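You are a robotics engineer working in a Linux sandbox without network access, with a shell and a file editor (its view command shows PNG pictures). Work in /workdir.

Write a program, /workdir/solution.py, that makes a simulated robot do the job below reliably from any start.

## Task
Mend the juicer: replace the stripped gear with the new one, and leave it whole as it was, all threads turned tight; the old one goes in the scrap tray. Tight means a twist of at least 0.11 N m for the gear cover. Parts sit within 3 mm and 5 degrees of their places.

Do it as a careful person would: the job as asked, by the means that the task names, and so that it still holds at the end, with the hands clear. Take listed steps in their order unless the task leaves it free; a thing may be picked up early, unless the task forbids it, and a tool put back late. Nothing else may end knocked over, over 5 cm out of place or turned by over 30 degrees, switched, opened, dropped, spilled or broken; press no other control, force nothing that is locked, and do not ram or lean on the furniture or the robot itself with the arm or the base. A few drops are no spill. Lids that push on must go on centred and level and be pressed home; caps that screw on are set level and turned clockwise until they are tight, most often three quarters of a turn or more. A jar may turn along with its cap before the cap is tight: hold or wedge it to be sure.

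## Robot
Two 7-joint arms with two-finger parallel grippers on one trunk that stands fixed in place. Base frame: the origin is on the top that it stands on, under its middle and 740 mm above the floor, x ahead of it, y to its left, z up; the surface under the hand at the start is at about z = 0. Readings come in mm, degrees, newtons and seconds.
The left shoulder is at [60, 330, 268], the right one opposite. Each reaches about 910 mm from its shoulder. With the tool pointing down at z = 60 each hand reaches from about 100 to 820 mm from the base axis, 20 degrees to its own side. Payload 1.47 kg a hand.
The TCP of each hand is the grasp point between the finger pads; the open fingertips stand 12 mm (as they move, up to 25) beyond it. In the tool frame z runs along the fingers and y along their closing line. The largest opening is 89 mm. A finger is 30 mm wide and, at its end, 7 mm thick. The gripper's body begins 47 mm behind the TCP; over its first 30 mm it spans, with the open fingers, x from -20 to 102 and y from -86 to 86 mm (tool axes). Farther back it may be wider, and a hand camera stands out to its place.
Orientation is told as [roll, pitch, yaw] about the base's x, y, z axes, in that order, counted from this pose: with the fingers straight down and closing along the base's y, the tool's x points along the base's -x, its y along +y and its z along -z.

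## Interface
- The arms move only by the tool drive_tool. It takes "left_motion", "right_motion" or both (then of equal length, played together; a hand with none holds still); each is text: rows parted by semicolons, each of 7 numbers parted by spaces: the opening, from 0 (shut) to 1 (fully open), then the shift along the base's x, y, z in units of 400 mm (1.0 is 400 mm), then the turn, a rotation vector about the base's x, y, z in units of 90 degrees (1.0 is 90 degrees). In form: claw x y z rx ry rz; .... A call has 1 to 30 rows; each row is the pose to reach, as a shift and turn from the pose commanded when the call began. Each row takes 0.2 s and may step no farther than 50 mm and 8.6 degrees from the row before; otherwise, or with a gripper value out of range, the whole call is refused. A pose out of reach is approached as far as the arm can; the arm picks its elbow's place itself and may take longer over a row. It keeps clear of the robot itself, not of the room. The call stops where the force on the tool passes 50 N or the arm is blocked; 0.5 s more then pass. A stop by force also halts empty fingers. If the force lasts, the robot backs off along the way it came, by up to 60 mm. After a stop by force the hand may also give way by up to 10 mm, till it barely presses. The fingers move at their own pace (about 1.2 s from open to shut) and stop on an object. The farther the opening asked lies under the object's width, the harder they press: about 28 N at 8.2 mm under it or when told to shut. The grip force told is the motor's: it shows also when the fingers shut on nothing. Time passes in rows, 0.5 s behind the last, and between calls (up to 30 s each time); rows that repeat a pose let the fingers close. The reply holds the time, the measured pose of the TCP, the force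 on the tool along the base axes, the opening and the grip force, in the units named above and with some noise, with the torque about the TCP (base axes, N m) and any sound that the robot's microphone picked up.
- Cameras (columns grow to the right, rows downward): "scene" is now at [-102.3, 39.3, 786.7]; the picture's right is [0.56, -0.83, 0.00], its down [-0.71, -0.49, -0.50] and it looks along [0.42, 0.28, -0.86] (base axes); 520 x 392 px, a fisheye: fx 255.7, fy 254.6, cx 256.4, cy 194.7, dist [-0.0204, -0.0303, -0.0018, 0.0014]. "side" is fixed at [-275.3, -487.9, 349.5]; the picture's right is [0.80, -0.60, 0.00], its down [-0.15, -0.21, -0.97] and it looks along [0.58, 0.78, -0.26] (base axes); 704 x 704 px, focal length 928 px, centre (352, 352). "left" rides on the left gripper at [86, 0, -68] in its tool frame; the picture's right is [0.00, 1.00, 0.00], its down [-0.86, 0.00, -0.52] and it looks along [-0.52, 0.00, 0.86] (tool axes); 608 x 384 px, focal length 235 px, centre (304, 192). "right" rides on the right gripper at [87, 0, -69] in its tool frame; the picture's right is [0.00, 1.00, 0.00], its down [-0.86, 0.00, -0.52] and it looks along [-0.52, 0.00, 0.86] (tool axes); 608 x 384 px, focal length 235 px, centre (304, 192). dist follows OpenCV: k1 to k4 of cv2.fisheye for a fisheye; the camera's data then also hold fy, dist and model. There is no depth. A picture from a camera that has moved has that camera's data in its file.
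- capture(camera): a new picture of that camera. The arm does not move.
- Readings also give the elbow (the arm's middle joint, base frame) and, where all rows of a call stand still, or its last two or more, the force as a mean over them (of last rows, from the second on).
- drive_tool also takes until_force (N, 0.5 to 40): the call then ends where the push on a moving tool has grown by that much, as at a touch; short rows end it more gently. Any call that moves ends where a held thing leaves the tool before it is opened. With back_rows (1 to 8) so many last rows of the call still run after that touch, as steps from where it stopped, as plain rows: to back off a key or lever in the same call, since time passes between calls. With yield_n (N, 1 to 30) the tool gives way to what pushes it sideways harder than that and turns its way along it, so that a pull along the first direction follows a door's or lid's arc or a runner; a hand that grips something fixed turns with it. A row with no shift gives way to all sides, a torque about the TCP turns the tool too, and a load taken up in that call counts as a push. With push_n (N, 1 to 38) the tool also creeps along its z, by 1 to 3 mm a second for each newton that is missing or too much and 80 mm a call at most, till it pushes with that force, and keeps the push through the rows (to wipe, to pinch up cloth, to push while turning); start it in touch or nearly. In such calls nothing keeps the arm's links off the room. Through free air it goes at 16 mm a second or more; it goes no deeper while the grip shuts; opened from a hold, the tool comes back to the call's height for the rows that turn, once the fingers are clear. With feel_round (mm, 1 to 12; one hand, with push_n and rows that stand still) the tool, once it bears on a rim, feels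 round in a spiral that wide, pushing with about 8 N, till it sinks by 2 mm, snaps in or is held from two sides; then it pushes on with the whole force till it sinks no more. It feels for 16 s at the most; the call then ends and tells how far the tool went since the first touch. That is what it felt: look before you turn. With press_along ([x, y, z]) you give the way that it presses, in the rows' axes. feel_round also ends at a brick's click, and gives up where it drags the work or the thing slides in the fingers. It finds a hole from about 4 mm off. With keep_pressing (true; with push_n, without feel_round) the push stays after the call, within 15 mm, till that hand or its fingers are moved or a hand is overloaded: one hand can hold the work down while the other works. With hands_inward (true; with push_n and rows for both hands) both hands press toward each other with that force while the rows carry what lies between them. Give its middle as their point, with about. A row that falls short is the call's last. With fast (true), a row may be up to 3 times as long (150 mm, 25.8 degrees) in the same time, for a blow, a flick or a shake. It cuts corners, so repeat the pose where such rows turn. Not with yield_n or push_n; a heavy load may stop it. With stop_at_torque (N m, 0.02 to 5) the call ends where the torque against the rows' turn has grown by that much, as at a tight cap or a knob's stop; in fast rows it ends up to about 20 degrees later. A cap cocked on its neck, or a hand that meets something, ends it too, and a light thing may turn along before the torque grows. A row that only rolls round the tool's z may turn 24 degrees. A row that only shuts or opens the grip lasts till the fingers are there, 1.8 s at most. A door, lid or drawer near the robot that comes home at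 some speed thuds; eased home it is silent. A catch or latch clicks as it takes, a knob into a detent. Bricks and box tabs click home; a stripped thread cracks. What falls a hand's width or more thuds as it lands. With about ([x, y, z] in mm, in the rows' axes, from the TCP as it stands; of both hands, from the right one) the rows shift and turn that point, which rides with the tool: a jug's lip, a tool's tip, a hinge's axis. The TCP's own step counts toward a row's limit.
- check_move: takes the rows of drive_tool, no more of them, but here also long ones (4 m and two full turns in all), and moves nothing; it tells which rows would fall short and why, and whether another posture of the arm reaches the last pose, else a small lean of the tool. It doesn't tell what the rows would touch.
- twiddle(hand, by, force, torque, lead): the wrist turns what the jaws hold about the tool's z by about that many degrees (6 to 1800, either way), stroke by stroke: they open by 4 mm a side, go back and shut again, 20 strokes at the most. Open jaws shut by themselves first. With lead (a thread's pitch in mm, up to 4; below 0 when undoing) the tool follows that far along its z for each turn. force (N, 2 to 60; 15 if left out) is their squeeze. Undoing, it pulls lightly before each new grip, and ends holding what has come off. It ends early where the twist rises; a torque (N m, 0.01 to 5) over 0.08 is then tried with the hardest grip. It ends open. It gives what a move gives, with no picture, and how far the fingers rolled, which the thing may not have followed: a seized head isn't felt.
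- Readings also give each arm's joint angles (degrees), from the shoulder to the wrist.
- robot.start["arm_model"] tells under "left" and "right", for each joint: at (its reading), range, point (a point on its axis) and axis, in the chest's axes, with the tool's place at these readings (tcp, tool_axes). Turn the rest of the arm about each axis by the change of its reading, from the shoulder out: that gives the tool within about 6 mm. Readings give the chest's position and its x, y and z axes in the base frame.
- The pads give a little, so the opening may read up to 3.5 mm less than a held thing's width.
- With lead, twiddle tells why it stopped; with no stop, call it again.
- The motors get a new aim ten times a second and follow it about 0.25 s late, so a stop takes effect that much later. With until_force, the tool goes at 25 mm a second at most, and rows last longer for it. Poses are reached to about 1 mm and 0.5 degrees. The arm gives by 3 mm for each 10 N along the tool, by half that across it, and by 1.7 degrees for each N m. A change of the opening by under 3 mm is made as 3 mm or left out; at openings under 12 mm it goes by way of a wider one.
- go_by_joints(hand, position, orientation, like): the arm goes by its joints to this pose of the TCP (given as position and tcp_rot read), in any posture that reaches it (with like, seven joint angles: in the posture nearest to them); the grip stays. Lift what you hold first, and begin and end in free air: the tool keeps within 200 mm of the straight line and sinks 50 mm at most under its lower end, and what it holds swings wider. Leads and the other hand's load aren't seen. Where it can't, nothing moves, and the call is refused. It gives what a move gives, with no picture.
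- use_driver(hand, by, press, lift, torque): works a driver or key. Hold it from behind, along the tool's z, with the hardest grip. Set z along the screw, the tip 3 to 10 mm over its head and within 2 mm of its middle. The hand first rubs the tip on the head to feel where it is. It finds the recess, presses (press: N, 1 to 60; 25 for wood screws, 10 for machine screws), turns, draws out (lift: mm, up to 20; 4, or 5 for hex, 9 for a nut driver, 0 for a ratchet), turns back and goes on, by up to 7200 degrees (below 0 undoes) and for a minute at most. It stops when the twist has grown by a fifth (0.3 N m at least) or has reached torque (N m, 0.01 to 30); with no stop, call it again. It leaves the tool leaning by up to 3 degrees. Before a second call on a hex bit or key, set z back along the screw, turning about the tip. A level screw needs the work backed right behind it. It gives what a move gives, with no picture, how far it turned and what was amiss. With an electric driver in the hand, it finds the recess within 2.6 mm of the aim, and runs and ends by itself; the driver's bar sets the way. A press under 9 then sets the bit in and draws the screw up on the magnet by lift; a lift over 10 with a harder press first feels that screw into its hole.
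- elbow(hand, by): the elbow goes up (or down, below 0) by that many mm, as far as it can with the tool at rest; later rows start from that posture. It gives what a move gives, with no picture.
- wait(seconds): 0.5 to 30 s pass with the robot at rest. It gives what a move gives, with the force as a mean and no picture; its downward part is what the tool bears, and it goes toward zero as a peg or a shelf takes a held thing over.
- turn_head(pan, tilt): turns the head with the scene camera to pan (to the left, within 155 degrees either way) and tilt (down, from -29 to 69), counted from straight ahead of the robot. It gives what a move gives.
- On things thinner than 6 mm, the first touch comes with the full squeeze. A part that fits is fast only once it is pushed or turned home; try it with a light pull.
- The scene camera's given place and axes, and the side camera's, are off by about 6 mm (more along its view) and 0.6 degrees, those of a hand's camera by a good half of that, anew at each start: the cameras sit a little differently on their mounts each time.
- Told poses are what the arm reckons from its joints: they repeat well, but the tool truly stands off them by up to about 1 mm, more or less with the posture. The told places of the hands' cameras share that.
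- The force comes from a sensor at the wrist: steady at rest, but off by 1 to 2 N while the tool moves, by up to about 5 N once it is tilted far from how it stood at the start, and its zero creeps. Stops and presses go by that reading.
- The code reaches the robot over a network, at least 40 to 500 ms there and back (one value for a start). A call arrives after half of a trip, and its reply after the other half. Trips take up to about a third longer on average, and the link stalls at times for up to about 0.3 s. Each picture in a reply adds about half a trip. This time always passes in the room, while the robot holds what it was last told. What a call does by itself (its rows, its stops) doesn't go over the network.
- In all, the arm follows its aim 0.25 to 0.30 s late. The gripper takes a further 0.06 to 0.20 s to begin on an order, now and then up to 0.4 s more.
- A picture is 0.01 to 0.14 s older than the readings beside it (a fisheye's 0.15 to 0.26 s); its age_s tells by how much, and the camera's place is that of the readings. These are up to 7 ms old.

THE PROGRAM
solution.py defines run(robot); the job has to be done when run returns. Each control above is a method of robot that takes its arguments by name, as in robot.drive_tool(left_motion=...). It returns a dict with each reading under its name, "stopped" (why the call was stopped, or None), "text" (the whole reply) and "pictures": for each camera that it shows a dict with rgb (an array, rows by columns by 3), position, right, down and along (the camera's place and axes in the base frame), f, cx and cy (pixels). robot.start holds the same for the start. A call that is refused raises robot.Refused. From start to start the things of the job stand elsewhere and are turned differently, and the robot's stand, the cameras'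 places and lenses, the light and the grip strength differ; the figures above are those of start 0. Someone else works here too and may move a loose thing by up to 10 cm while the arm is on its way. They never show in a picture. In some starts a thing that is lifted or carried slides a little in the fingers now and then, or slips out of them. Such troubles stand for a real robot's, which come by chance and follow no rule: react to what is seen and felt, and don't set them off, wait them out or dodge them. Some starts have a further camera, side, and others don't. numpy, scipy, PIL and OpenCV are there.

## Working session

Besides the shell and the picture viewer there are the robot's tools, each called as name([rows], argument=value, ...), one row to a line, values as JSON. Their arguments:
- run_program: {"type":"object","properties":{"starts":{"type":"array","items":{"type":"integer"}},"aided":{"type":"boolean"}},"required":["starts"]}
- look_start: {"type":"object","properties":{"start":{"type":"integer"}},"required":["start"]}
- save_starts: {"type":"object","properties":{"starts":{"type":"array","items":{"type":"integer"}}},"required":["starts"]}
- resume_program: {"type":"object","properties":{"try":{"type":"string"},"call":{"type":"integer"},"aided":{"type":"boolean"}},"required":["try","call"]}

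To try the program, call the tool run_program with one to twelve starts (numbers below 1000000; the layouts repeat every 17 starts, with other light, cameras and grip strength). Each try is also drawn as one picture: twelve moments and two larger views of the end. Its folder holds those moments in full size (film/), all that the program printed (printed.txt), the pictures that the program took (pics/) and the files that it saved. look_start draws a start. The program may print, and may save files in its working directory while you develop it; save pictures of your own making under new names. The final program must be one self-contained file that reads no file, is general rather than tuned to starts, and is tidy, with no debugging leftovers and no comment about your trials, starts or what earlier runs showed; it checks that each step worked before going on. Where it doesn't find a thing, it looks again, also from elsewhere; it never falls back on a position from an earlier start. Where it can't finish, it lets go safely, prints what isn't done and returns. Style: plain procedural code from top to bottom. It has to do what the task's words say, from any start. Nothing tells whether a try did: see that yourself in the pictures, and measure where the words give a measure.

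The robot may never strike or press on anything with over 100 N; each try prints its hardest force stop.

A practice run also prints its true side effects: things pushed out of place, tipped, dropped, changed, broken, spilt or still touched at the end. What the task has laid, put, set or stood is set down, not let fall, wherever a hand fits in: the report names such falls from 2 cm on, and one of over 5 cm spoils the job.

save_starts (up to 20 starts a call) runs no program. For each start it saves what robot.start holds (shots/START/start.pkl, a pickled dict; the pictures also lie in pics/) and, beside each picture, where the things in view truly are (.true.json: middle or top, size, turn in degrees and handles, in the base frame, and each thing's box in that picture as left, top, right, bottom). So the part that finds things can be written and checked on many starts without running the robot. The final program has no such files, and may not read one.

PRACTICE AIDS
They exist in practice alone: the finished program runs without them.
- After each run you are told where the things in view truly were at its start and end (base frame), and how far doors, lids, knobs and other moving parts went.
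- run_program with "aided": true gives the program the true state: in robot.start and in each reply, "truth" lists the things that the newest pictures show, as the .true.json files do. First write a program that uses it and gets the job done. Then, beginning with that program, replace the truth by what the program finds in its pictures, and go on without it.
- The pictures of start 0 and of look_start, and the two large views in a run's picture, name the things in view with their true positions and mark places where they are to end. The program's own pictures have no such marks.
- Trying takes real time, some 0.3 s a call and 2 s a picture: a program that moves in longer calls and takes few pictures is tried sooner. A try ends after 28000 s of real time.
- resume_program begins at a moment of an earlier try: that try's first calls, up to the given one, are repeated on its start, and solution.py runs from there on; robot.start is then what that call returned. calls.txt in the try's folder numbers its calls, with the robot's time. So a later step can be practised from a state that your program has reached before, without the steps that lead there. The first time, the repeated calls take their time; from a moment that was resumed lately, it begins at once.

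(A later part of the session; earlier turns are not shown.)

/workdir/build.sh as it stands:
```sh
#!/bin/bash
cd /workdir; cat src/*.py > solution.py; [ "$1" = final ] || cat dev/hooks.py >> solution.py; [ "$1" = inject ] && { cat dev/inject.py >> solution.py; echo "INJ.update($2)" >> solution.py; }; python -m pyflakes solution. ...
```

View /workdir/runs/031_start73/film.png

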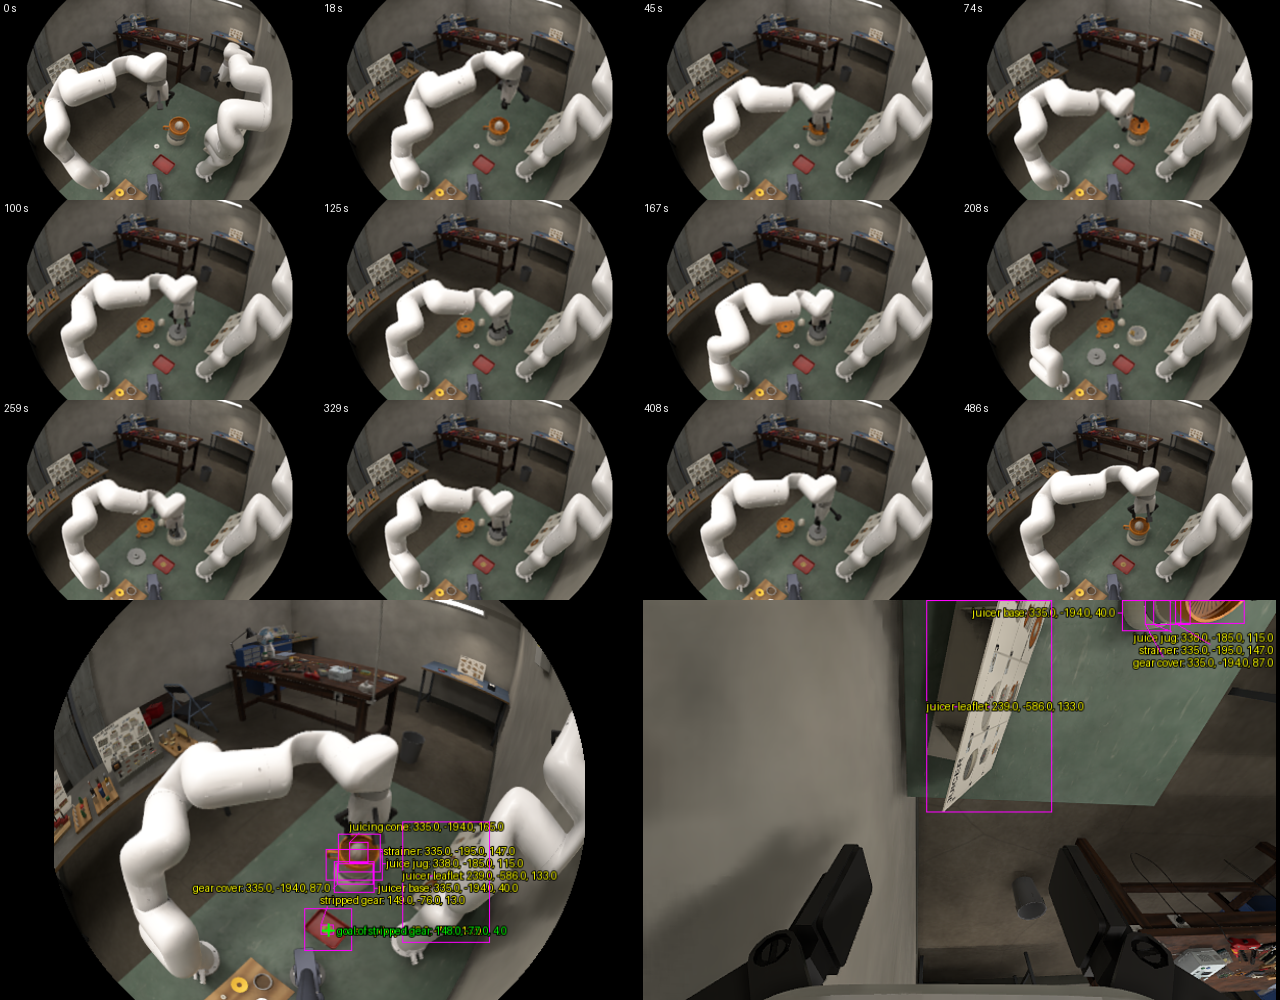

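```bash
cd /workdir && ./build.sh final && awk 'length>120{print FILENAME": "FNR}' solution.py; grep -n "truth\|DEV\|open(" solution.py; python - <<'E'
import ast,re
s=open('/workdir/solution.py').read(); t=ast.parse(s)
for n in t.body:
    names=[n.name] if isinstance(n,(ast.FunctionDef,ast.ClassDef)) else [x.id for x in getattr(n,'targets',[])]
    for name in names:
        if len(re.findall(r'\b%s\b'%name,s))<2: print('unused',name)
E
```

```text
1570 solution.py
unused run
```

run_program(starts=[204,205,206,207,208,209,210,211,212,213,214,215])

```text
start 204: the program ran to its end; ended at 478 s after 310 calls; force stops 0; side effects: none; picture: runs/032_start204/film.png
truly, at the start (base frame, mm): juicer base middle [310.0, 192.0, 40.0], turned -115.0 degrees; new gear middle [165.0, 159.0, 10.0], turned -47.0 degrees; juice jug middle [306.0, 182.0, 115.0], turned -115.0 degrees; strainer middle [310.0, 192.0, 147.0], turned -115.0 degrees; juicing cone middle [310.0, 192.0, 165.0], turned -115.0 degrees; gear cover middle [310.0, 192.0, 87.0], turned -115.0 degrees; press scrap top [185.0, -50.0, 4.0], turned -90.0 degrees; scrap tray middle [185.0, -50.0, 13.0], turned -90.0 degrees; ring gear middle [220.0, -200.0, 29.0], turned -90.0 degrees
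truly, at the end (base frame, mm): juicer base middle [311.0, 192.0, 40.0], turned -115.0 degrees; new gear middle [296.0, 162.0, 72.0], turned 58.0 degrees; juice jug middle [306.0, 182.0, 115.0], turned -116.0 degrees; strainer middle [311.0, 192.0, 147.0], turned -116.0 degrees; juicing cone middle [311.0, 192.0, 165.0], turned -115.0 degrees; gear cover middle [311.0, 192.0, 87.0], turned -68.0 degrees; stripped gear middle [183.0, -48.0, 14.0], turned -115.0 degrees; press scrap top [185.0, -50.0, 4.0], turned -90.0 degrees; scrap tray middle [185.0, -50.0, 13.0], turned -90.0 degrees; juicer leaflet middle [464.0, 534.0, 133.0], turned -85.0 degrees
Done. The gear cover took a twist of 0.15 N m.

start 205: the program ran to its end; ended at 458 s after 309 calls; force stops 0; side effects: none; picture: runs/032_start205/film.png
truly, at the start (base frame, mm): juicer base middle [284.0, 180.0, 40.0], turned -60.0 degrees; new gear middle [43.0, 108.0, 10.0], turned 102.0 degrees; juice jug middle [289.0, 171.0, 115.0], turned -60.0 degrees; strainer middle [284.0, 180.0, 147.0], turned -60.0 degrees; juicing cone middle [284.0, 180.0, 165.0], turned -60.0 degrees; gear cover middle [284.0, 180.0, 87.0], turned -60.0 degrees; press scrap top [185.0, -50.0, 4.0], turned -90.0 degrees; juicer leaflet middle [546.0, 422.0, 133.0], turned -90.0 degrees; scrap tray middle [185.0, -50.0, 13.0], turned -90.0 degrees
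truly, at the end (base frame, mm): juicer base middle [284.0, 180.0, 40.0], turned -60.0 degrees; new gear middle [301.0, 151.0, 72.0], turned 146.0 degrees; juice jug middle [289.0, 170.0, 115.0], turned -61.0 degrees; strainer middle [284.0, 180.0, 147.0], turned -61.0 degrees; juicing cone middle [284.0, 180.0, 165.0], turned -60.0 degrees; gear cover middle [284.0, 180.0, 87.0], turned -12.0 degrees; stripped gear middle [184.0, -48.0, 14.0], turned -60.0 degrees; press scrap top [185.0, -50.0, 4.0], turned -90.0 degrees; scrap tray middle [185.0, -50.0, 13.0], turned -90.0 degrees; juicer leaflet middle [546.0, 422.0, 133.0], turned -90.0 degrees
Done. The gear cover took a twist of 0.19 N m.

start 206: the program ran to its end; ended at 565 s after 340 calls; force stops 0; side effects: none; picture: runs/032_start206/film.png
truly, at the start (base frame, mm): juicer base middle [403.0, -263.0, 40.0], turned -134.0 degrees; new gear middle [151.0, -245.0, 10.0], turned 99.0 degrees; juice jug middle [396.0, -271.0, 115.0], turned -134.0 degrees; strainer middle [403.0, -263.0, 147.0], turned -134.0 degrees; juicing cone middle [403.0, -263.0, 165.0], turned -134.0 degrees; gear cover middle [403.0, -263.0, 87.0], turned -134.0 degrees; press scrap top [235.0, -400.0, 4.0], turned -90.0 degrees; juicer leaflet middle [576.0, 110.0, 133.0], turned -106.0 degrees; ring gear middle [270.0, -550.0, 29.0], turned -90.0 degrees; planet carrier middle [315.0, -610.0, 23.0], turned -90.0 degrees; scrap tray middle [235.0, -400.0, 13.0], turned -90.0 degrees; nylon planet gear middle [320.0, -680.0, 19.0], turned -90.0 degrees; gear board middle [270.0, -640.0, 12.0], turned 0.0 degrees; steel planet gear middle [320.0, -730.0, 19.0], turned -90.0 degrees
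truly, at the end (base frame, mm): juicer base middle [403.0, -263.0, 40.0], turned -134.0 degrees; new gear middle [380.0, -287.0, 72.0], turned 0.0 degrees; juice jug middle [395.0, -271.0, 115.0], turned -133.0 degrees; strainer middle [403.0, -262.0, 147.0], turned -134.0 degrees; juicing cone middle [403.0, -262.0, 165.0], turned -73.0 degrees; gear cover middle [403.0, -263.0, 87.0], turned 86.0 degrees; stripped gear middle [239.0, -399.0, 14.0], turned -88.0 degrees; press scrap top [235.0, -400.0, 4.0], turned -90.0 degrees; scrap tray middle [235.0, -400.0, 13.0], turned -90.0 degrees; ring gear middle [270.0, -550.0, 29.0], turned -90.0 degrees; planet carrier middle [315.0, -610.0, 23.0], turned -90.0 degrees; juicer leaflet middle [576.0, 110.0, 133.0], turned -106.0 degrees
Done. The gear cover took a twist of 0.18 N m.

start 207: the program ran to its end; ended at 440 s after 303 calls; force stops 0; side effects: none; picture: runs/032_start207/film.png
truly, at the start (base frame, mm): juicer base middle [241.0, 227.0, 40.0], turned -93.0 degrees; new gear middle [142.0, 119.0, 10.0], turned -168.0 degrees; juice jug middle [240.0, 216.0, 115.0], turned -93.0 degrees; strainer middle [241.0, 227.0, 147.0], turned -93.0 degrees; juicing cone middle [241.0, 227.0, 165.0], turned -93.0 degrees; gear cover middle [241.0, 227.0, 87.0], turned -93.0 degrees; press scrap top [185.0, -50.0, 4.0], turned -90.0 degrees; juicer leaflet middle [482.0, 534.0, 133.0], turned -87.0 degrees; scrap tray middle [185.0, -50.0, 13.0], turned -90.0 degrees
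truly, at the end (base frame, mm): juicer base middle [241.0, 228.0, 40.0], turned -79.0 degrees; new gear middle [247.0, 194.0, 72.0], turned 132.0 degrees; juice jug middle [243.0, 217.0, 115.0], turned -79.0 degrees; strainer middle [241.0, 228.0, 147.0], turned -79.0 degrees; juicing cone middle [241.0, 228.0, 165.0], turned -92.0 degrees; gear cover middle [241.0, 228.0, 87.0], turned -84.0 degrees; stripped gear middle [190.0, -56.0, 14.0], turned -79.0 degrees; press scrap top [185.0, -50.0, 4.0], turned -90.0 degrees; scrap tray middle [185.0, -50.0, 13.0], turned -90.0 degrees; juicer leaflet middle [482.0, 534.0, 133.0], turned -87.0 degrees
Done. The gear cover took a twist of 0.18 N m.

start 208: the program ran to its end; ended at 566 s after 333 calls; force stops 0; side effects: none; picture: runs/032_start208/film.png
truly, at the start (base frame, mm): juicer base middle [311.0, 186.0, 40.0], turned -97.0 degrees; new gear middle [144.0, 164.0, 10.0], turned -107.0 degrees; juice jug middle [310.0, 175.0, 115.0], turned -97.0 degrees; strainer middle [311.0, 186.0, 147.0], turned -97.0 degrees; juicing cone middle [311.0, 186.0, 165.0], turned -97.0 degrees; gear cover middle [311.0, 186.0, 87.0], turned -97.0 degrees; press scrap top [185.0, -50.0, 4.0], turned -90.0 degrees; juicer leaflet middle [422.0, 544.0, 133.0], turned -85.0 degrees; scrap tray middle [185.0, -50.0, 13.0], turned -90.0 degrees; ring gear middle [220.0, -200.0, 29.0], turned -90.0 degrees
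truly, at the end (base frame, mm): juicer base middle [311.0, 186.0, 40.0], turned -98.0 degrees; new gear middle [307.0, 153.0, 72.0], turned -6.0 degrees; juice jug middle [311.0, 175.0, 115.0], turned -97.0 degrees; strainer middle [312.0, 186.0, 147.0], turned -97.0 degrees; juicing cone middle [312.0, 186.0, 165.0], turned -12.0 degrees; gear cover middle [311.0, 186.0, 87.0], turned -38.0 degrees; stripped gear middle [184.0, -48.0, 14.0], turned -97.0 degrees; press scrap top [185.0, -50.0, 4.0], turned -90.0 degrees; scrap tray middle [185.0, -50.0, 13.0], turned -90.0 degrees; juicer leaflet middle [422.0, 544.0, 133.0], turned -85.0 degrees
Done. The gear cover took a twist of 0.19 N m.

start 209: the program ran to its end; ended at 516 s after 334 calls; force stops 0; side effects: none; picture: runs/032_start209/film.png
truly, at the start (base frame, mm): juicer base middle [335.0, -194.0, 40.0], turned 77.0 degrees; new gear middle [284.0, -51.0, 10.0], turned 12.0 degrees; juice jug middle [338.0, -184.0, 115.0], turned 77.0 degrees; strainer middle [335.0, -194.0, 147.0], turned 77.0 degrees; juicing cone middle [335.0, -194.0, 165.0], turned 77.0 degrees; gear cover middle [335.0, -194.0, 87.0], turned 77.0 degrees; press scrap top [148.0, -77.0, 4.0], turned -136.0 degrees; juicer leaflet middle [246.0, -584.0, 133.0], turned 124.0 degrees; scrap tray middle [148.0, -77.0, 13.0], turned -136.0 degrees
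truly, at the end (base frame, mm): juicer base middle [335.0, -195.0, 40.0], turned 97.0 degrees; new gear middle [331.0, -161.0, 72.0], turned -18.0 degrees; juice jug middle [334.0, -183.0, 115.0], turned 95.0 degrees; strainer middle [335.0, -194.0, 147.0], turned 95.0 degrees; juicing cone middle [335.0, -195.0, 165.0], turned -179.0 degrees; gear cover middle [335.0, -195.0, 87.0], turned -77.0 degrees; stripped gear middle [149.0, -83.0, 13.0], turned 126.0 degrees; press scrap top [148.0, -77.0, 4.0], turned -136.0 degrees; scrap tray middle [148.0, -77.0, 13.0], turned -136.0 degrees; juicer leaflet middle [242.0, -586.0, 133.0], turned 125.0 degrees
Done. The gear cover took a twist of 0.15 N m.

start 210: the program ran to its end; ended at 469 s after 310 calls; force stops 0; side effects: none; picture: runs/032_start210/film.png
truly, at the start (base frame, mm): juicer base middle [310.0, -61.0, 40.0], turned 74.0 degrees; new gear middle [332.0, -243.0, 10.0], turned 148.0 degrees; juice jug middle [313.0, -51.0, 115.0], turned 74.0 degrees; strainer middle [310.0, -61.0, 147.0], turned 74.0 degrees; juicing cone middle [310.0, -61.0, 165.0], turned 74.0 degrees; gear cover middle [310.0, -61.0, 87.0], turned 74.0 degrees; press scrap top [165.0, 46.0, 4.0], turned -142.0 degrees; scrap tray middle [165.0, 46.0, 13.0], turned -142.0 degrees; juicer leaflet middle [255.0, -572.0, 133.0], turned 135.0 degrees
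truly, at the end (base frame, mm): juicer base middle [310.0, -61.0, 40.0], turned 74.0 degrees; new gear middle [320.0, -28.0, 72.0], turned 73.0 degrees; juice jug middle [313.0, -50.0, 115.0], turned 74.0 degrees; strainer middle [310.0, -60.0, 147.0], turned 74.0 degrees; juicing cone middle [311.0, -61.0, 165.0], turned 75.0 degrees; gear cover middle [310.0, -61.0, 87.0], turned -74.0 degrees; stripped gear middle [163.0, 42.0, 14.0], turned 134.0 degrees; press scrap top [165.0, 46.0, 4.0], turned -142.0 degrees; scrap tray middle [165.0, 46.0, 13.0], turned -142.0 degrees; ring gear middle [-14.0, 127.0, 29.0], turned 135.0 degrees
Done. The gear cover took a twist of 0.19 N m.

start 211: the program ran to its end; ended at 447 s after 304 calls; force stops 0; side effects: none; picture: runs/032_start211/film.png
truly, at the start (base frame, mm): juicer base middle [277.0, 204.0, 40.0], turned -111.0 degrees; new gear middle [104.0, -53.0, 10.0], turned -28.0 degrees; juice jug middle [273.0, 194.0, 115.0], turned -111.0 degrees; strainer middle [277.0, 204.0, 147.0], turned -111.0 degrees; juicing cone middle [277.0, 204.0, 165.0], turned -111.0 degrees; gear cover middle [277.0, 204.0, 87.0], turned -111.0 degrees; press scrap top [235.0, -200.0, 4.0], turned -90.0 degrees; juicer leaflet middle [528.0, 364.0, 133.0], turned -76.0 degrees
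truly, at the end (base frame, mm): juicer base middle [276.0, 204.0, 40.0], turned -111.0 degrees; new gear middle [264.0, 173.0, 72.0], turned -44.0 degrees; juice jug middle [273.0, 195.0, 115.0], turned -111.0 degrees; strainer middle [277.0, 205.0, 147.0], turned -111.0 degrees; juicing cone middle [277.0, 205.0, 165.0], turned -111.0 degrees; gear cover middle [276.0, 204.0, 87.0], turned -69.0 degrees; stripped gear middle [238.0, -199.0, 14.0], turned -111.0 degrees; press scrap top [235.0, -200.0, 4.0], turned -90.0 degrees; juicer leaflet middle [528.0, 364.0, 133.0], turned -76.0 degrees
Done. The gear cover took a twist of 0.16 N m.

start 212: the program ran to its end; ended at 494 s after 316 calls; force stops 0; side effects: none; picture: runs/032_start212/film.png
truly, at the start (base frame, mm): juicer base middle [244.0, 287.0, 40.0], turned -67.0 degrees; new gear middle [261.0, 21.0, 10.0], turned 69.0 degrees; juice jug middle [248.0, 277.0, 115.0], turned -67.0 degrees; strainer middle [244.0, 287.0, 147.0], turned -67.0 degrees; juicing cone middle [244.0, 287.0, 165.0], turned -67.0 degrees; gear cover middle [244.0, 287.0, 87.0], turned -67.0 degrees; press scrap top [157.0, 24.0, 4.0], turned -80.0 degrees; juicer leaflet middle [543.0, 430.0, 133.0], turned -105.0 degrees; scrap tray middle [157.0, 24.0, 13.0], turned -80.0 degrees
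truly, at the end (base frame, mm): juicer base middle [243.0, 287.0, 40.0], turned -67.0 degrees; new gear middle [257.0, 256.0, 72.0], turned 107.0 degrees; juice jug middle [247.0, 277.0, 115.0], turned -67.0 degrees; strainer middle [243.0, 287.0, 147.0], turned -67.0 degrees; juicing cone middle [243.0, 287.0, 165.0], turned -67.0 degrees; gear cover middle [243.0, 287.0, 87.0], turned -175.0 degrees; stripped gear middle [155.0, 20.0, 13.0], turned -66.0 degrees; press scrap top [157.0, 24.0, 4.0], turned -81.0 degrees; juicer leaflet middle [543.0, 430.0, 133.0], turned -105.0 degrees; scrap tray middle [157.0, 24.0, 13.0], turned -81.0 degrees
Done. The gear cover took a twist of 0.15 N m.

start 213: the program ran to its end; ended at 493 s after 307 calls; force stops 0; side effects: none; picture: runs/032_start213/film.png
truly, at the start (base frame, mm): juicer base middle [279.0, 275.0, 40.0], turned -154.0 degrees; new gear middle [165.0, 118.0, 10.0], turned -96.0 degrees; juice jug middle [270.0, 271.0, 115.0], turned -154.0 degrees; strainer middle [279.0, 275.0, 147.0], turned -154.0 degrees; juicing cone middle [279.0, 275.0, 165.0], turned -154.0 degrees; gear cover middle [279.0, 275.0, 87.0], turned -154.0 degrees; press scrap top [143.0, -11.0, 4.0], turned -10.0 degrees; juicer leaflet middle [526.0, 362.0, 133.0], turned -89.0 degrees; drill leaflet middle [539.0, -520.0, 133.0], turned -90.0 degrees; nylon planet gear middle [270.0, -330.0, 19.0], turned -90.0 degrees; steel planet gear middle [270.0, -380.0, 19.0], turned -90.0 degrees; planet carrier middle [265.0, -260.0, 23.0], turned -90.0 degrees; nylon planet gear middle [220.0, -330.0, 19.0], turned -90.0 degrees; steel planet gear middle [220.0, -380.0, 19.0], turned -90.0 degrees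; gear board middle [220.0, -290.0, 12.0], turned 0.0 degrees; ring gear middle [220.0, -200.0, 29.0], turned -90.0 degrees
truly, at the end (base frame, mm): juicer base middle [279.0, 275.0, 40.0], turned -154.0 degrees; new gear middle [249.0, 261.0, 72.0], turned -67.0 degrees; juice jug middle [269.0, 271.0, 115.0], turned -155.0 degrees; strainer middle [279.0, 275.0, 147.0], turned -155.0 degrees; juicing cone middle [279.0, 275.0, 165.0], turned -154.0 degrees; gear cover middle [279.0, 275.0, 87.0], turned -138.0 degrees; stripped gear middle [141.0, -14.0, 14.0], turned -169.0 degrees; press scrap top [143.0, -11.0, 4.0], turned -10.0 degrees; juicer leaflet middle [526.0, 362.0, 133.0], turned -89.0 degrees; scrap tray middle [143.0, -11.0, 13.0], turned -10.0 degrees
Done. The gear cover took a twist of 0.20 N m.

start 214: the program ran to its end; ended at 512 s after 332 calls; force stops 0; side effects: none; picture: runs/032_start214/film.png
truly, at the start (base frame, mm): juicer base middle [170.0, 182.0, 40.0], turned -86.0 degrees; new gear middle [241.0, -51.0, 10.0], turned 81.0 degrees; juice jug middle [171.0, 171.0, 115.0], turned -86.0 degrees; strainer middle [170.0, 182.0, 147.0], turned -86.0 degrees; juicing cone middle [170.0, 182.0, 165.0], turned -86.0 degrees; gear cover middle [170.0, 182.0, 87.0], turned -86.0 degrees; press scrap top [235.0, -200.0, 4.0], turned -90.0 degrees; juicer leaflet middle [489.0, 417.0, 133.0], turned -99.0 degrees
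truly, at the end (base frame, mm): juicer base middle [170.0, 182.0, 40.0], turned -86.0 degrees; new gear middle [173.0, 148.0, 72.0], turned 87.0 degrees; juice jug middle [171.0, 171.0, 115.0], turned -85.0 degrees; strainer middle [170.0, 182.0, 147.0], turned -85.0 degrees; juicing cone middle [171.0, 182.0, 165.0], turned -60.0 degrees; gear cover middle [170.0, 182.0, 87.0], turned 142.0 degrees; stripped gear middle [239.0, -198.0, 13.0], turned -89.0 degrees; press scrap top [235.0, -200.0, 4.0], turned -90.0 degrees; juicer leaflet middle [489.0, 417.0, 133.0], turned -99.0 degrees
Done. The gear cover took a twist of 0.17 N m.

start 215: the program ran to its end; ended at 468 s after 305 calls; force stops 0; side effects: none; picture: runs/032_start215/film.png
truly, at the start (base frame, mm): juicer base middle [182.0, 25.0, 40.0], turned -90.0 degrees; new gear middle [186.0, -96.0, 10.0], turned -29.0 degrees; juice jug middle [182.0, 14.0, 115.0], turned -90.0 degrees; strainer middle [182.0, 25.0, 147.0], turned -90.0 degrees; juicing cone middle [182.0, 25.0, 165.0], turned -90.0 degrees; gear cover middle [182.0, 25.0, 87.0], turned -90.0 degrees; press scrap top [251.0, -274.0, 4.0], turned -152.0 degrees; scrap tray middle [251.0, -274.0, 13.0], turned -152.0 degrees; juicer leaflet middle [463.0, 252.0, 133.0], turned -98.0 degrees; ring gear middle [270.0, -450.0, 29.0], turned -90.0 degrees
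truly, at the end (base frame, mm): juicer base middle [182.0, 24.0, 40.0], turned -90.0 degrees; new gear middle [182.0, -10.0, 72.0], turned 1.0 degrees; juice jug middle [182.0, 14.0, 115.0], turned -91.0 degrees; strainer middle [182.0, 24.0, 147.0], turned -91.0 degrees; juicing cone middle [182.0, 25.0, 165.0], turned 30.0 degrees; gear cover middle [182.0, 24.0, 87.0], turned -44.0 degrees; stripped gear middle [252.0, -275.0, 13.0], turned -105.0 degrees; press scrap top [251.0, -274.0, 4.0], turned -152.0 degrees; scrap tray middle [251.0, -274.0, 13.0], turned -152.0 degrees; juicer leaflet middle [463.0, 252.0, 133.0], turned -98.0 degrees
Done. The gear cover took a twist of 0.18 N m.
```

```bash
cd /workdir && cp solution.py dev/final_032.py && ./build.sh && ls runs/032_start207 | head; sed -n 60,135p runs/032_start207/calls.txt | cut -c1-220
```

```text
1654 solution.py
calls.txt
film
film.png
pics
printed.txt
solution.py
60 97.6 s drive_tool
61 97.6 s check_move
62 97.7 s check_move
63 99.1 s drive_tool
64 99.9 s drive_tool
65 101.9 s drive_tool
66 101.9 s capture
67 103.1 s drive_tool
68 105.4 s drive_tool
69 107.6 s drive_tool
70 109.0 s drive_tool
71 110.4 s drive_tool
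72 111.8 s drive_tool
73 113.2 s drive_tool
74 114.6 s drive_tool
75 116.0 s drive_tool
76 117.4 s drive_tool
77 118.8 s drive_tool
78 121.0 s drive_tool
79 121.8 s drive_tool
80 124.1 s drive_tool
81 125.0 s drive_tool
82 125.1 s capture
83 126.3 s drive_tool
84 128.4 s drive_tool
85 129.8 s drive_tool
86 131.2 s drive_tool
87 132.6 s drive_tool
88 134.0 s drive_tool
89 135.4 s drive_tool
90 136.8 s drive_tool
91 138.2 s drive_tool
92 139.6 s drive_tool
93 141.0 s drive_tool
94 142.4 s drive_tool
95 143.2 s drive_tool
96 145.3 s drive_tool
97 146.3 s drive_tool
98 146.4 s capture
99 147.6 s drive_tool
100 149.2 s drive_tool
101 150.5 s drive_tool
102 151.9 s drive_tool
103 153.3 s drive_tool
104 154.7 s drive_tool
105 156.1 s drive_tool
106 157.5 s drive_tool
107 158.9 s drive_tool
108 160.3 s drive_tool
109 162.3 s drive_tool
110 163.7 s drive_tool
111 165.3 s drive_tool
112 170.3 s drive_tool
113 170.6 s check_move
114 174.4 s drive_tool
115 177.1 s drive_tool
116 178.5 s drive_tool
117 179.9 s drive_tool
118 180.0 s check_move
119 181.6 s drive_tool
120 181.6 s capture
121 181.9 s check_move
122 184.7 s drive_tool
123 184.8 s capture
124 186.3 s drive_tool
125 189.9 s drive_tool
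126 191.6 s drive_tool
127 193.3 s drive_tool
128 193.6 s check_move
129 197.2 s drive_tool
130 200.1 s drive_tool
131 201.7 s drive_tool
132 203.5 s drive_tool
133 203.6 s check_move
134 204.6 s drive_tool
135 204.6 s capture
```

run_program(starts=[207,209], aided=true)

```text
start 207: the program ran to its end; ended at 432 s after 302 calls; force stops 0; side effects: none; picture: runs/033_start207/film.png
truly, at the start (base frame, mm): juicer base middle [241.0, 227.0, 40.0], turned -93.0 degrees; new gear middle [142.0, 119.0, 10.0], turned -168.0 degrees; juice jug middle [240.0, 216.0, 115.0], turned -93.0 degrees; strainer middle [241.0, 227.0, 147.0], turned -93.0 degrees; juicing cone middle [241.0, 227.0, 165.0], turned -93.0 degrees; gear cover middle [241.0, 227.0, 87.0], turned -93.0 degrees; press scrap top [185.0, -50.0, 4.0], turned -90.0 degrees; juicer leaflet middle [482.0, 534.0, 133.0], turned -87.0 degrees; scrap tray middle [185.0, -50.0, 13.0], turned -90.0 degrees
truly, at the end (base frame, mm): juicer base middle [241.0, 227.0, 40.0], turned -93.0 degrees; new gear middle [239.0, 193.0, 72.0], turned 148.0 degrees; juice jug middle [239.0, 216.0, 115.0], turned -93.0 degrees; strainer middle [240.0, 227.0, 147.0], turned -93.0 degrees; juicing cone middle [240.0, 227.0, 165.0], turned -92.0 degrees; gear cover middle [241.0, 227.0, 87.0], turned -81.0 degrees; stripped gear middle [190.0, -56.0, 13.0], turned -93.0 degrees; press scrap top [185.0, -50.0, 4.0], turned -90.0 degrees; scrap tray middle [185.0, -50.0, 13.0], turned -90.0 degrees; juicer leaflet middle [482.0, 534.0, 133.0], turned -87.0 degrees
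Done. The gear cover took a twist of 0.19 N m.
end 302 calls 40 pics 738 s real; cpu 16

start 209: the program ran to its end; ended at 455 s after 304 calls; force stops 0; side effects: none; picture: runs/033_start209/film.png
truly, at the start (base frame, mm): juicer base middle [335.0, -194.0, 40.0], turned 77.0 degrees; new gear middle [284.0, -51.0, 10.0], turned 12.0 degrees; juice jug middle [338.0, -184.0, 115.0], turned 77.0 degrees; strainer middle [335.0, -194.0, 147.0], turned 77.0 degrees; juicing cone middle [335.0, -194.0, 165.0], turned 77.0 degrees; gear cover middle [335.0, -194.0, 87.0], turned 77.0 degrees; press scrap top [148.0, -77.0, 4.0], turned -136.0 degrees; juicer leaflet middle [246.0, -584.0, 133.0], turned 124.0 degrees; scrap tray middle [148.0, -77.0, 13.0], turned -136.0 degrees
truly, at the end (base frame, mm): juicer base middle [335.0, -194.0, 40.0], turned 76.0 degrees; new gear middle [343.0, -162.0, 72.0], turned -18.0 degrees; juice jug middle [337.0, -184.0, 115.0], turned 77.0 degrees; strainer middle [335.0, -195.0, 147.0], turned 77.0 degrees; juicing cone middle [335.0, -195.0, 165.0], turned 76.0 degrees; gear cover middle [335.0, -194.0, 87.0], turned -71.0 degrees; stripped gear middle [149.0, -82.0, 14.0], turned 105.0 degrees; press scrap top [148.0, -77.0, 4.0], turned -136.0 degrees; scrap tray middle [148.0, -77.0, 13.0], turned -136.0 degrees; juicer leaflet middle [242.0, -586.0, 133.0], turned 125.0 degrees
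Done. The gear cover took a twist of 0.19 N m.
end 304 calls 39 pics 808 s real; cpu 17
```

```bash
cd /workdir && ls runs/032_start207/pics | tr '\n' ' ' | cut -c1-1500; echo; python - <<'E'
import glob,cv2,numpy as np
for r,o in (('032_start207','a'),('032_start209','b')):
    fs=[f for f in sorted(glob.glob('/workdir/runs/%s/pics/*.png'%r)) if 'scene' not in f and 'side' not in f][12:]
    ims=[]
    for f in fs[:30]:
        im=cv2.resize(cv2.imread(f),(380,240)); cv2.putText(im,f.split('/')[-1][:-4],(4,14),0,.5,(0,255,255)); ims.append(im)
    while len(ims)%5: ims.append(ims[0]*0)
    cv2.imwrite('/workdir/pics/%s.png'%o,np.vstack([np.hstack(ims[i:i+5]) for i in range(0,len(ims),5)]))
E
```

```text
000_left.json 000_left.png 000_right.json 000_right.png 000_scene.json 000_scene.png 000_side.json 000_side.png 003_scene.json 003_scene.png 006_right.json 006_right.png 009_right.json 009_right.png 011_right.json 011_right.png 014_right.json 014_right.png 016_right.json 016_right.png 019_right.json 019_right.png 023_right.json 023_right.png 028_right.json 028_right.png 032_right.json 032_right.png 047_right.json 047_right.png 051_right.json 051_right.png 066_right.json 066_right.png 070_right.json 070_right.png 081_right.json 081_right.png 100_right.json 100_right.png 119_right.json 119_right.png 145_right.json 145_right.png 148_right.json 148_right.png 162_right.json 162_right.png 165_right.json 165_right.png 174_right.json 174_right.png 182_right.json 182_right.png 185_right.json 185_right.png 194_right.json 194_right.png 202_right.json 202_right.png 205_right.json 205_right.png 214_right.json 214_right.png 221_right.json 221_right.png 224_right.json 224_right.png 233_right.json 233_right.png 243_right.json 243_right.png 260_right.json 260_right.png 278_right.json 278_right.png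 304_right.json 304_right.png 308_right.json 308_right.png 323_right.json 323_right.png 326_right.json 326_right.png 334_right.json 334_right.png 342_right.json 342_right.png 
```

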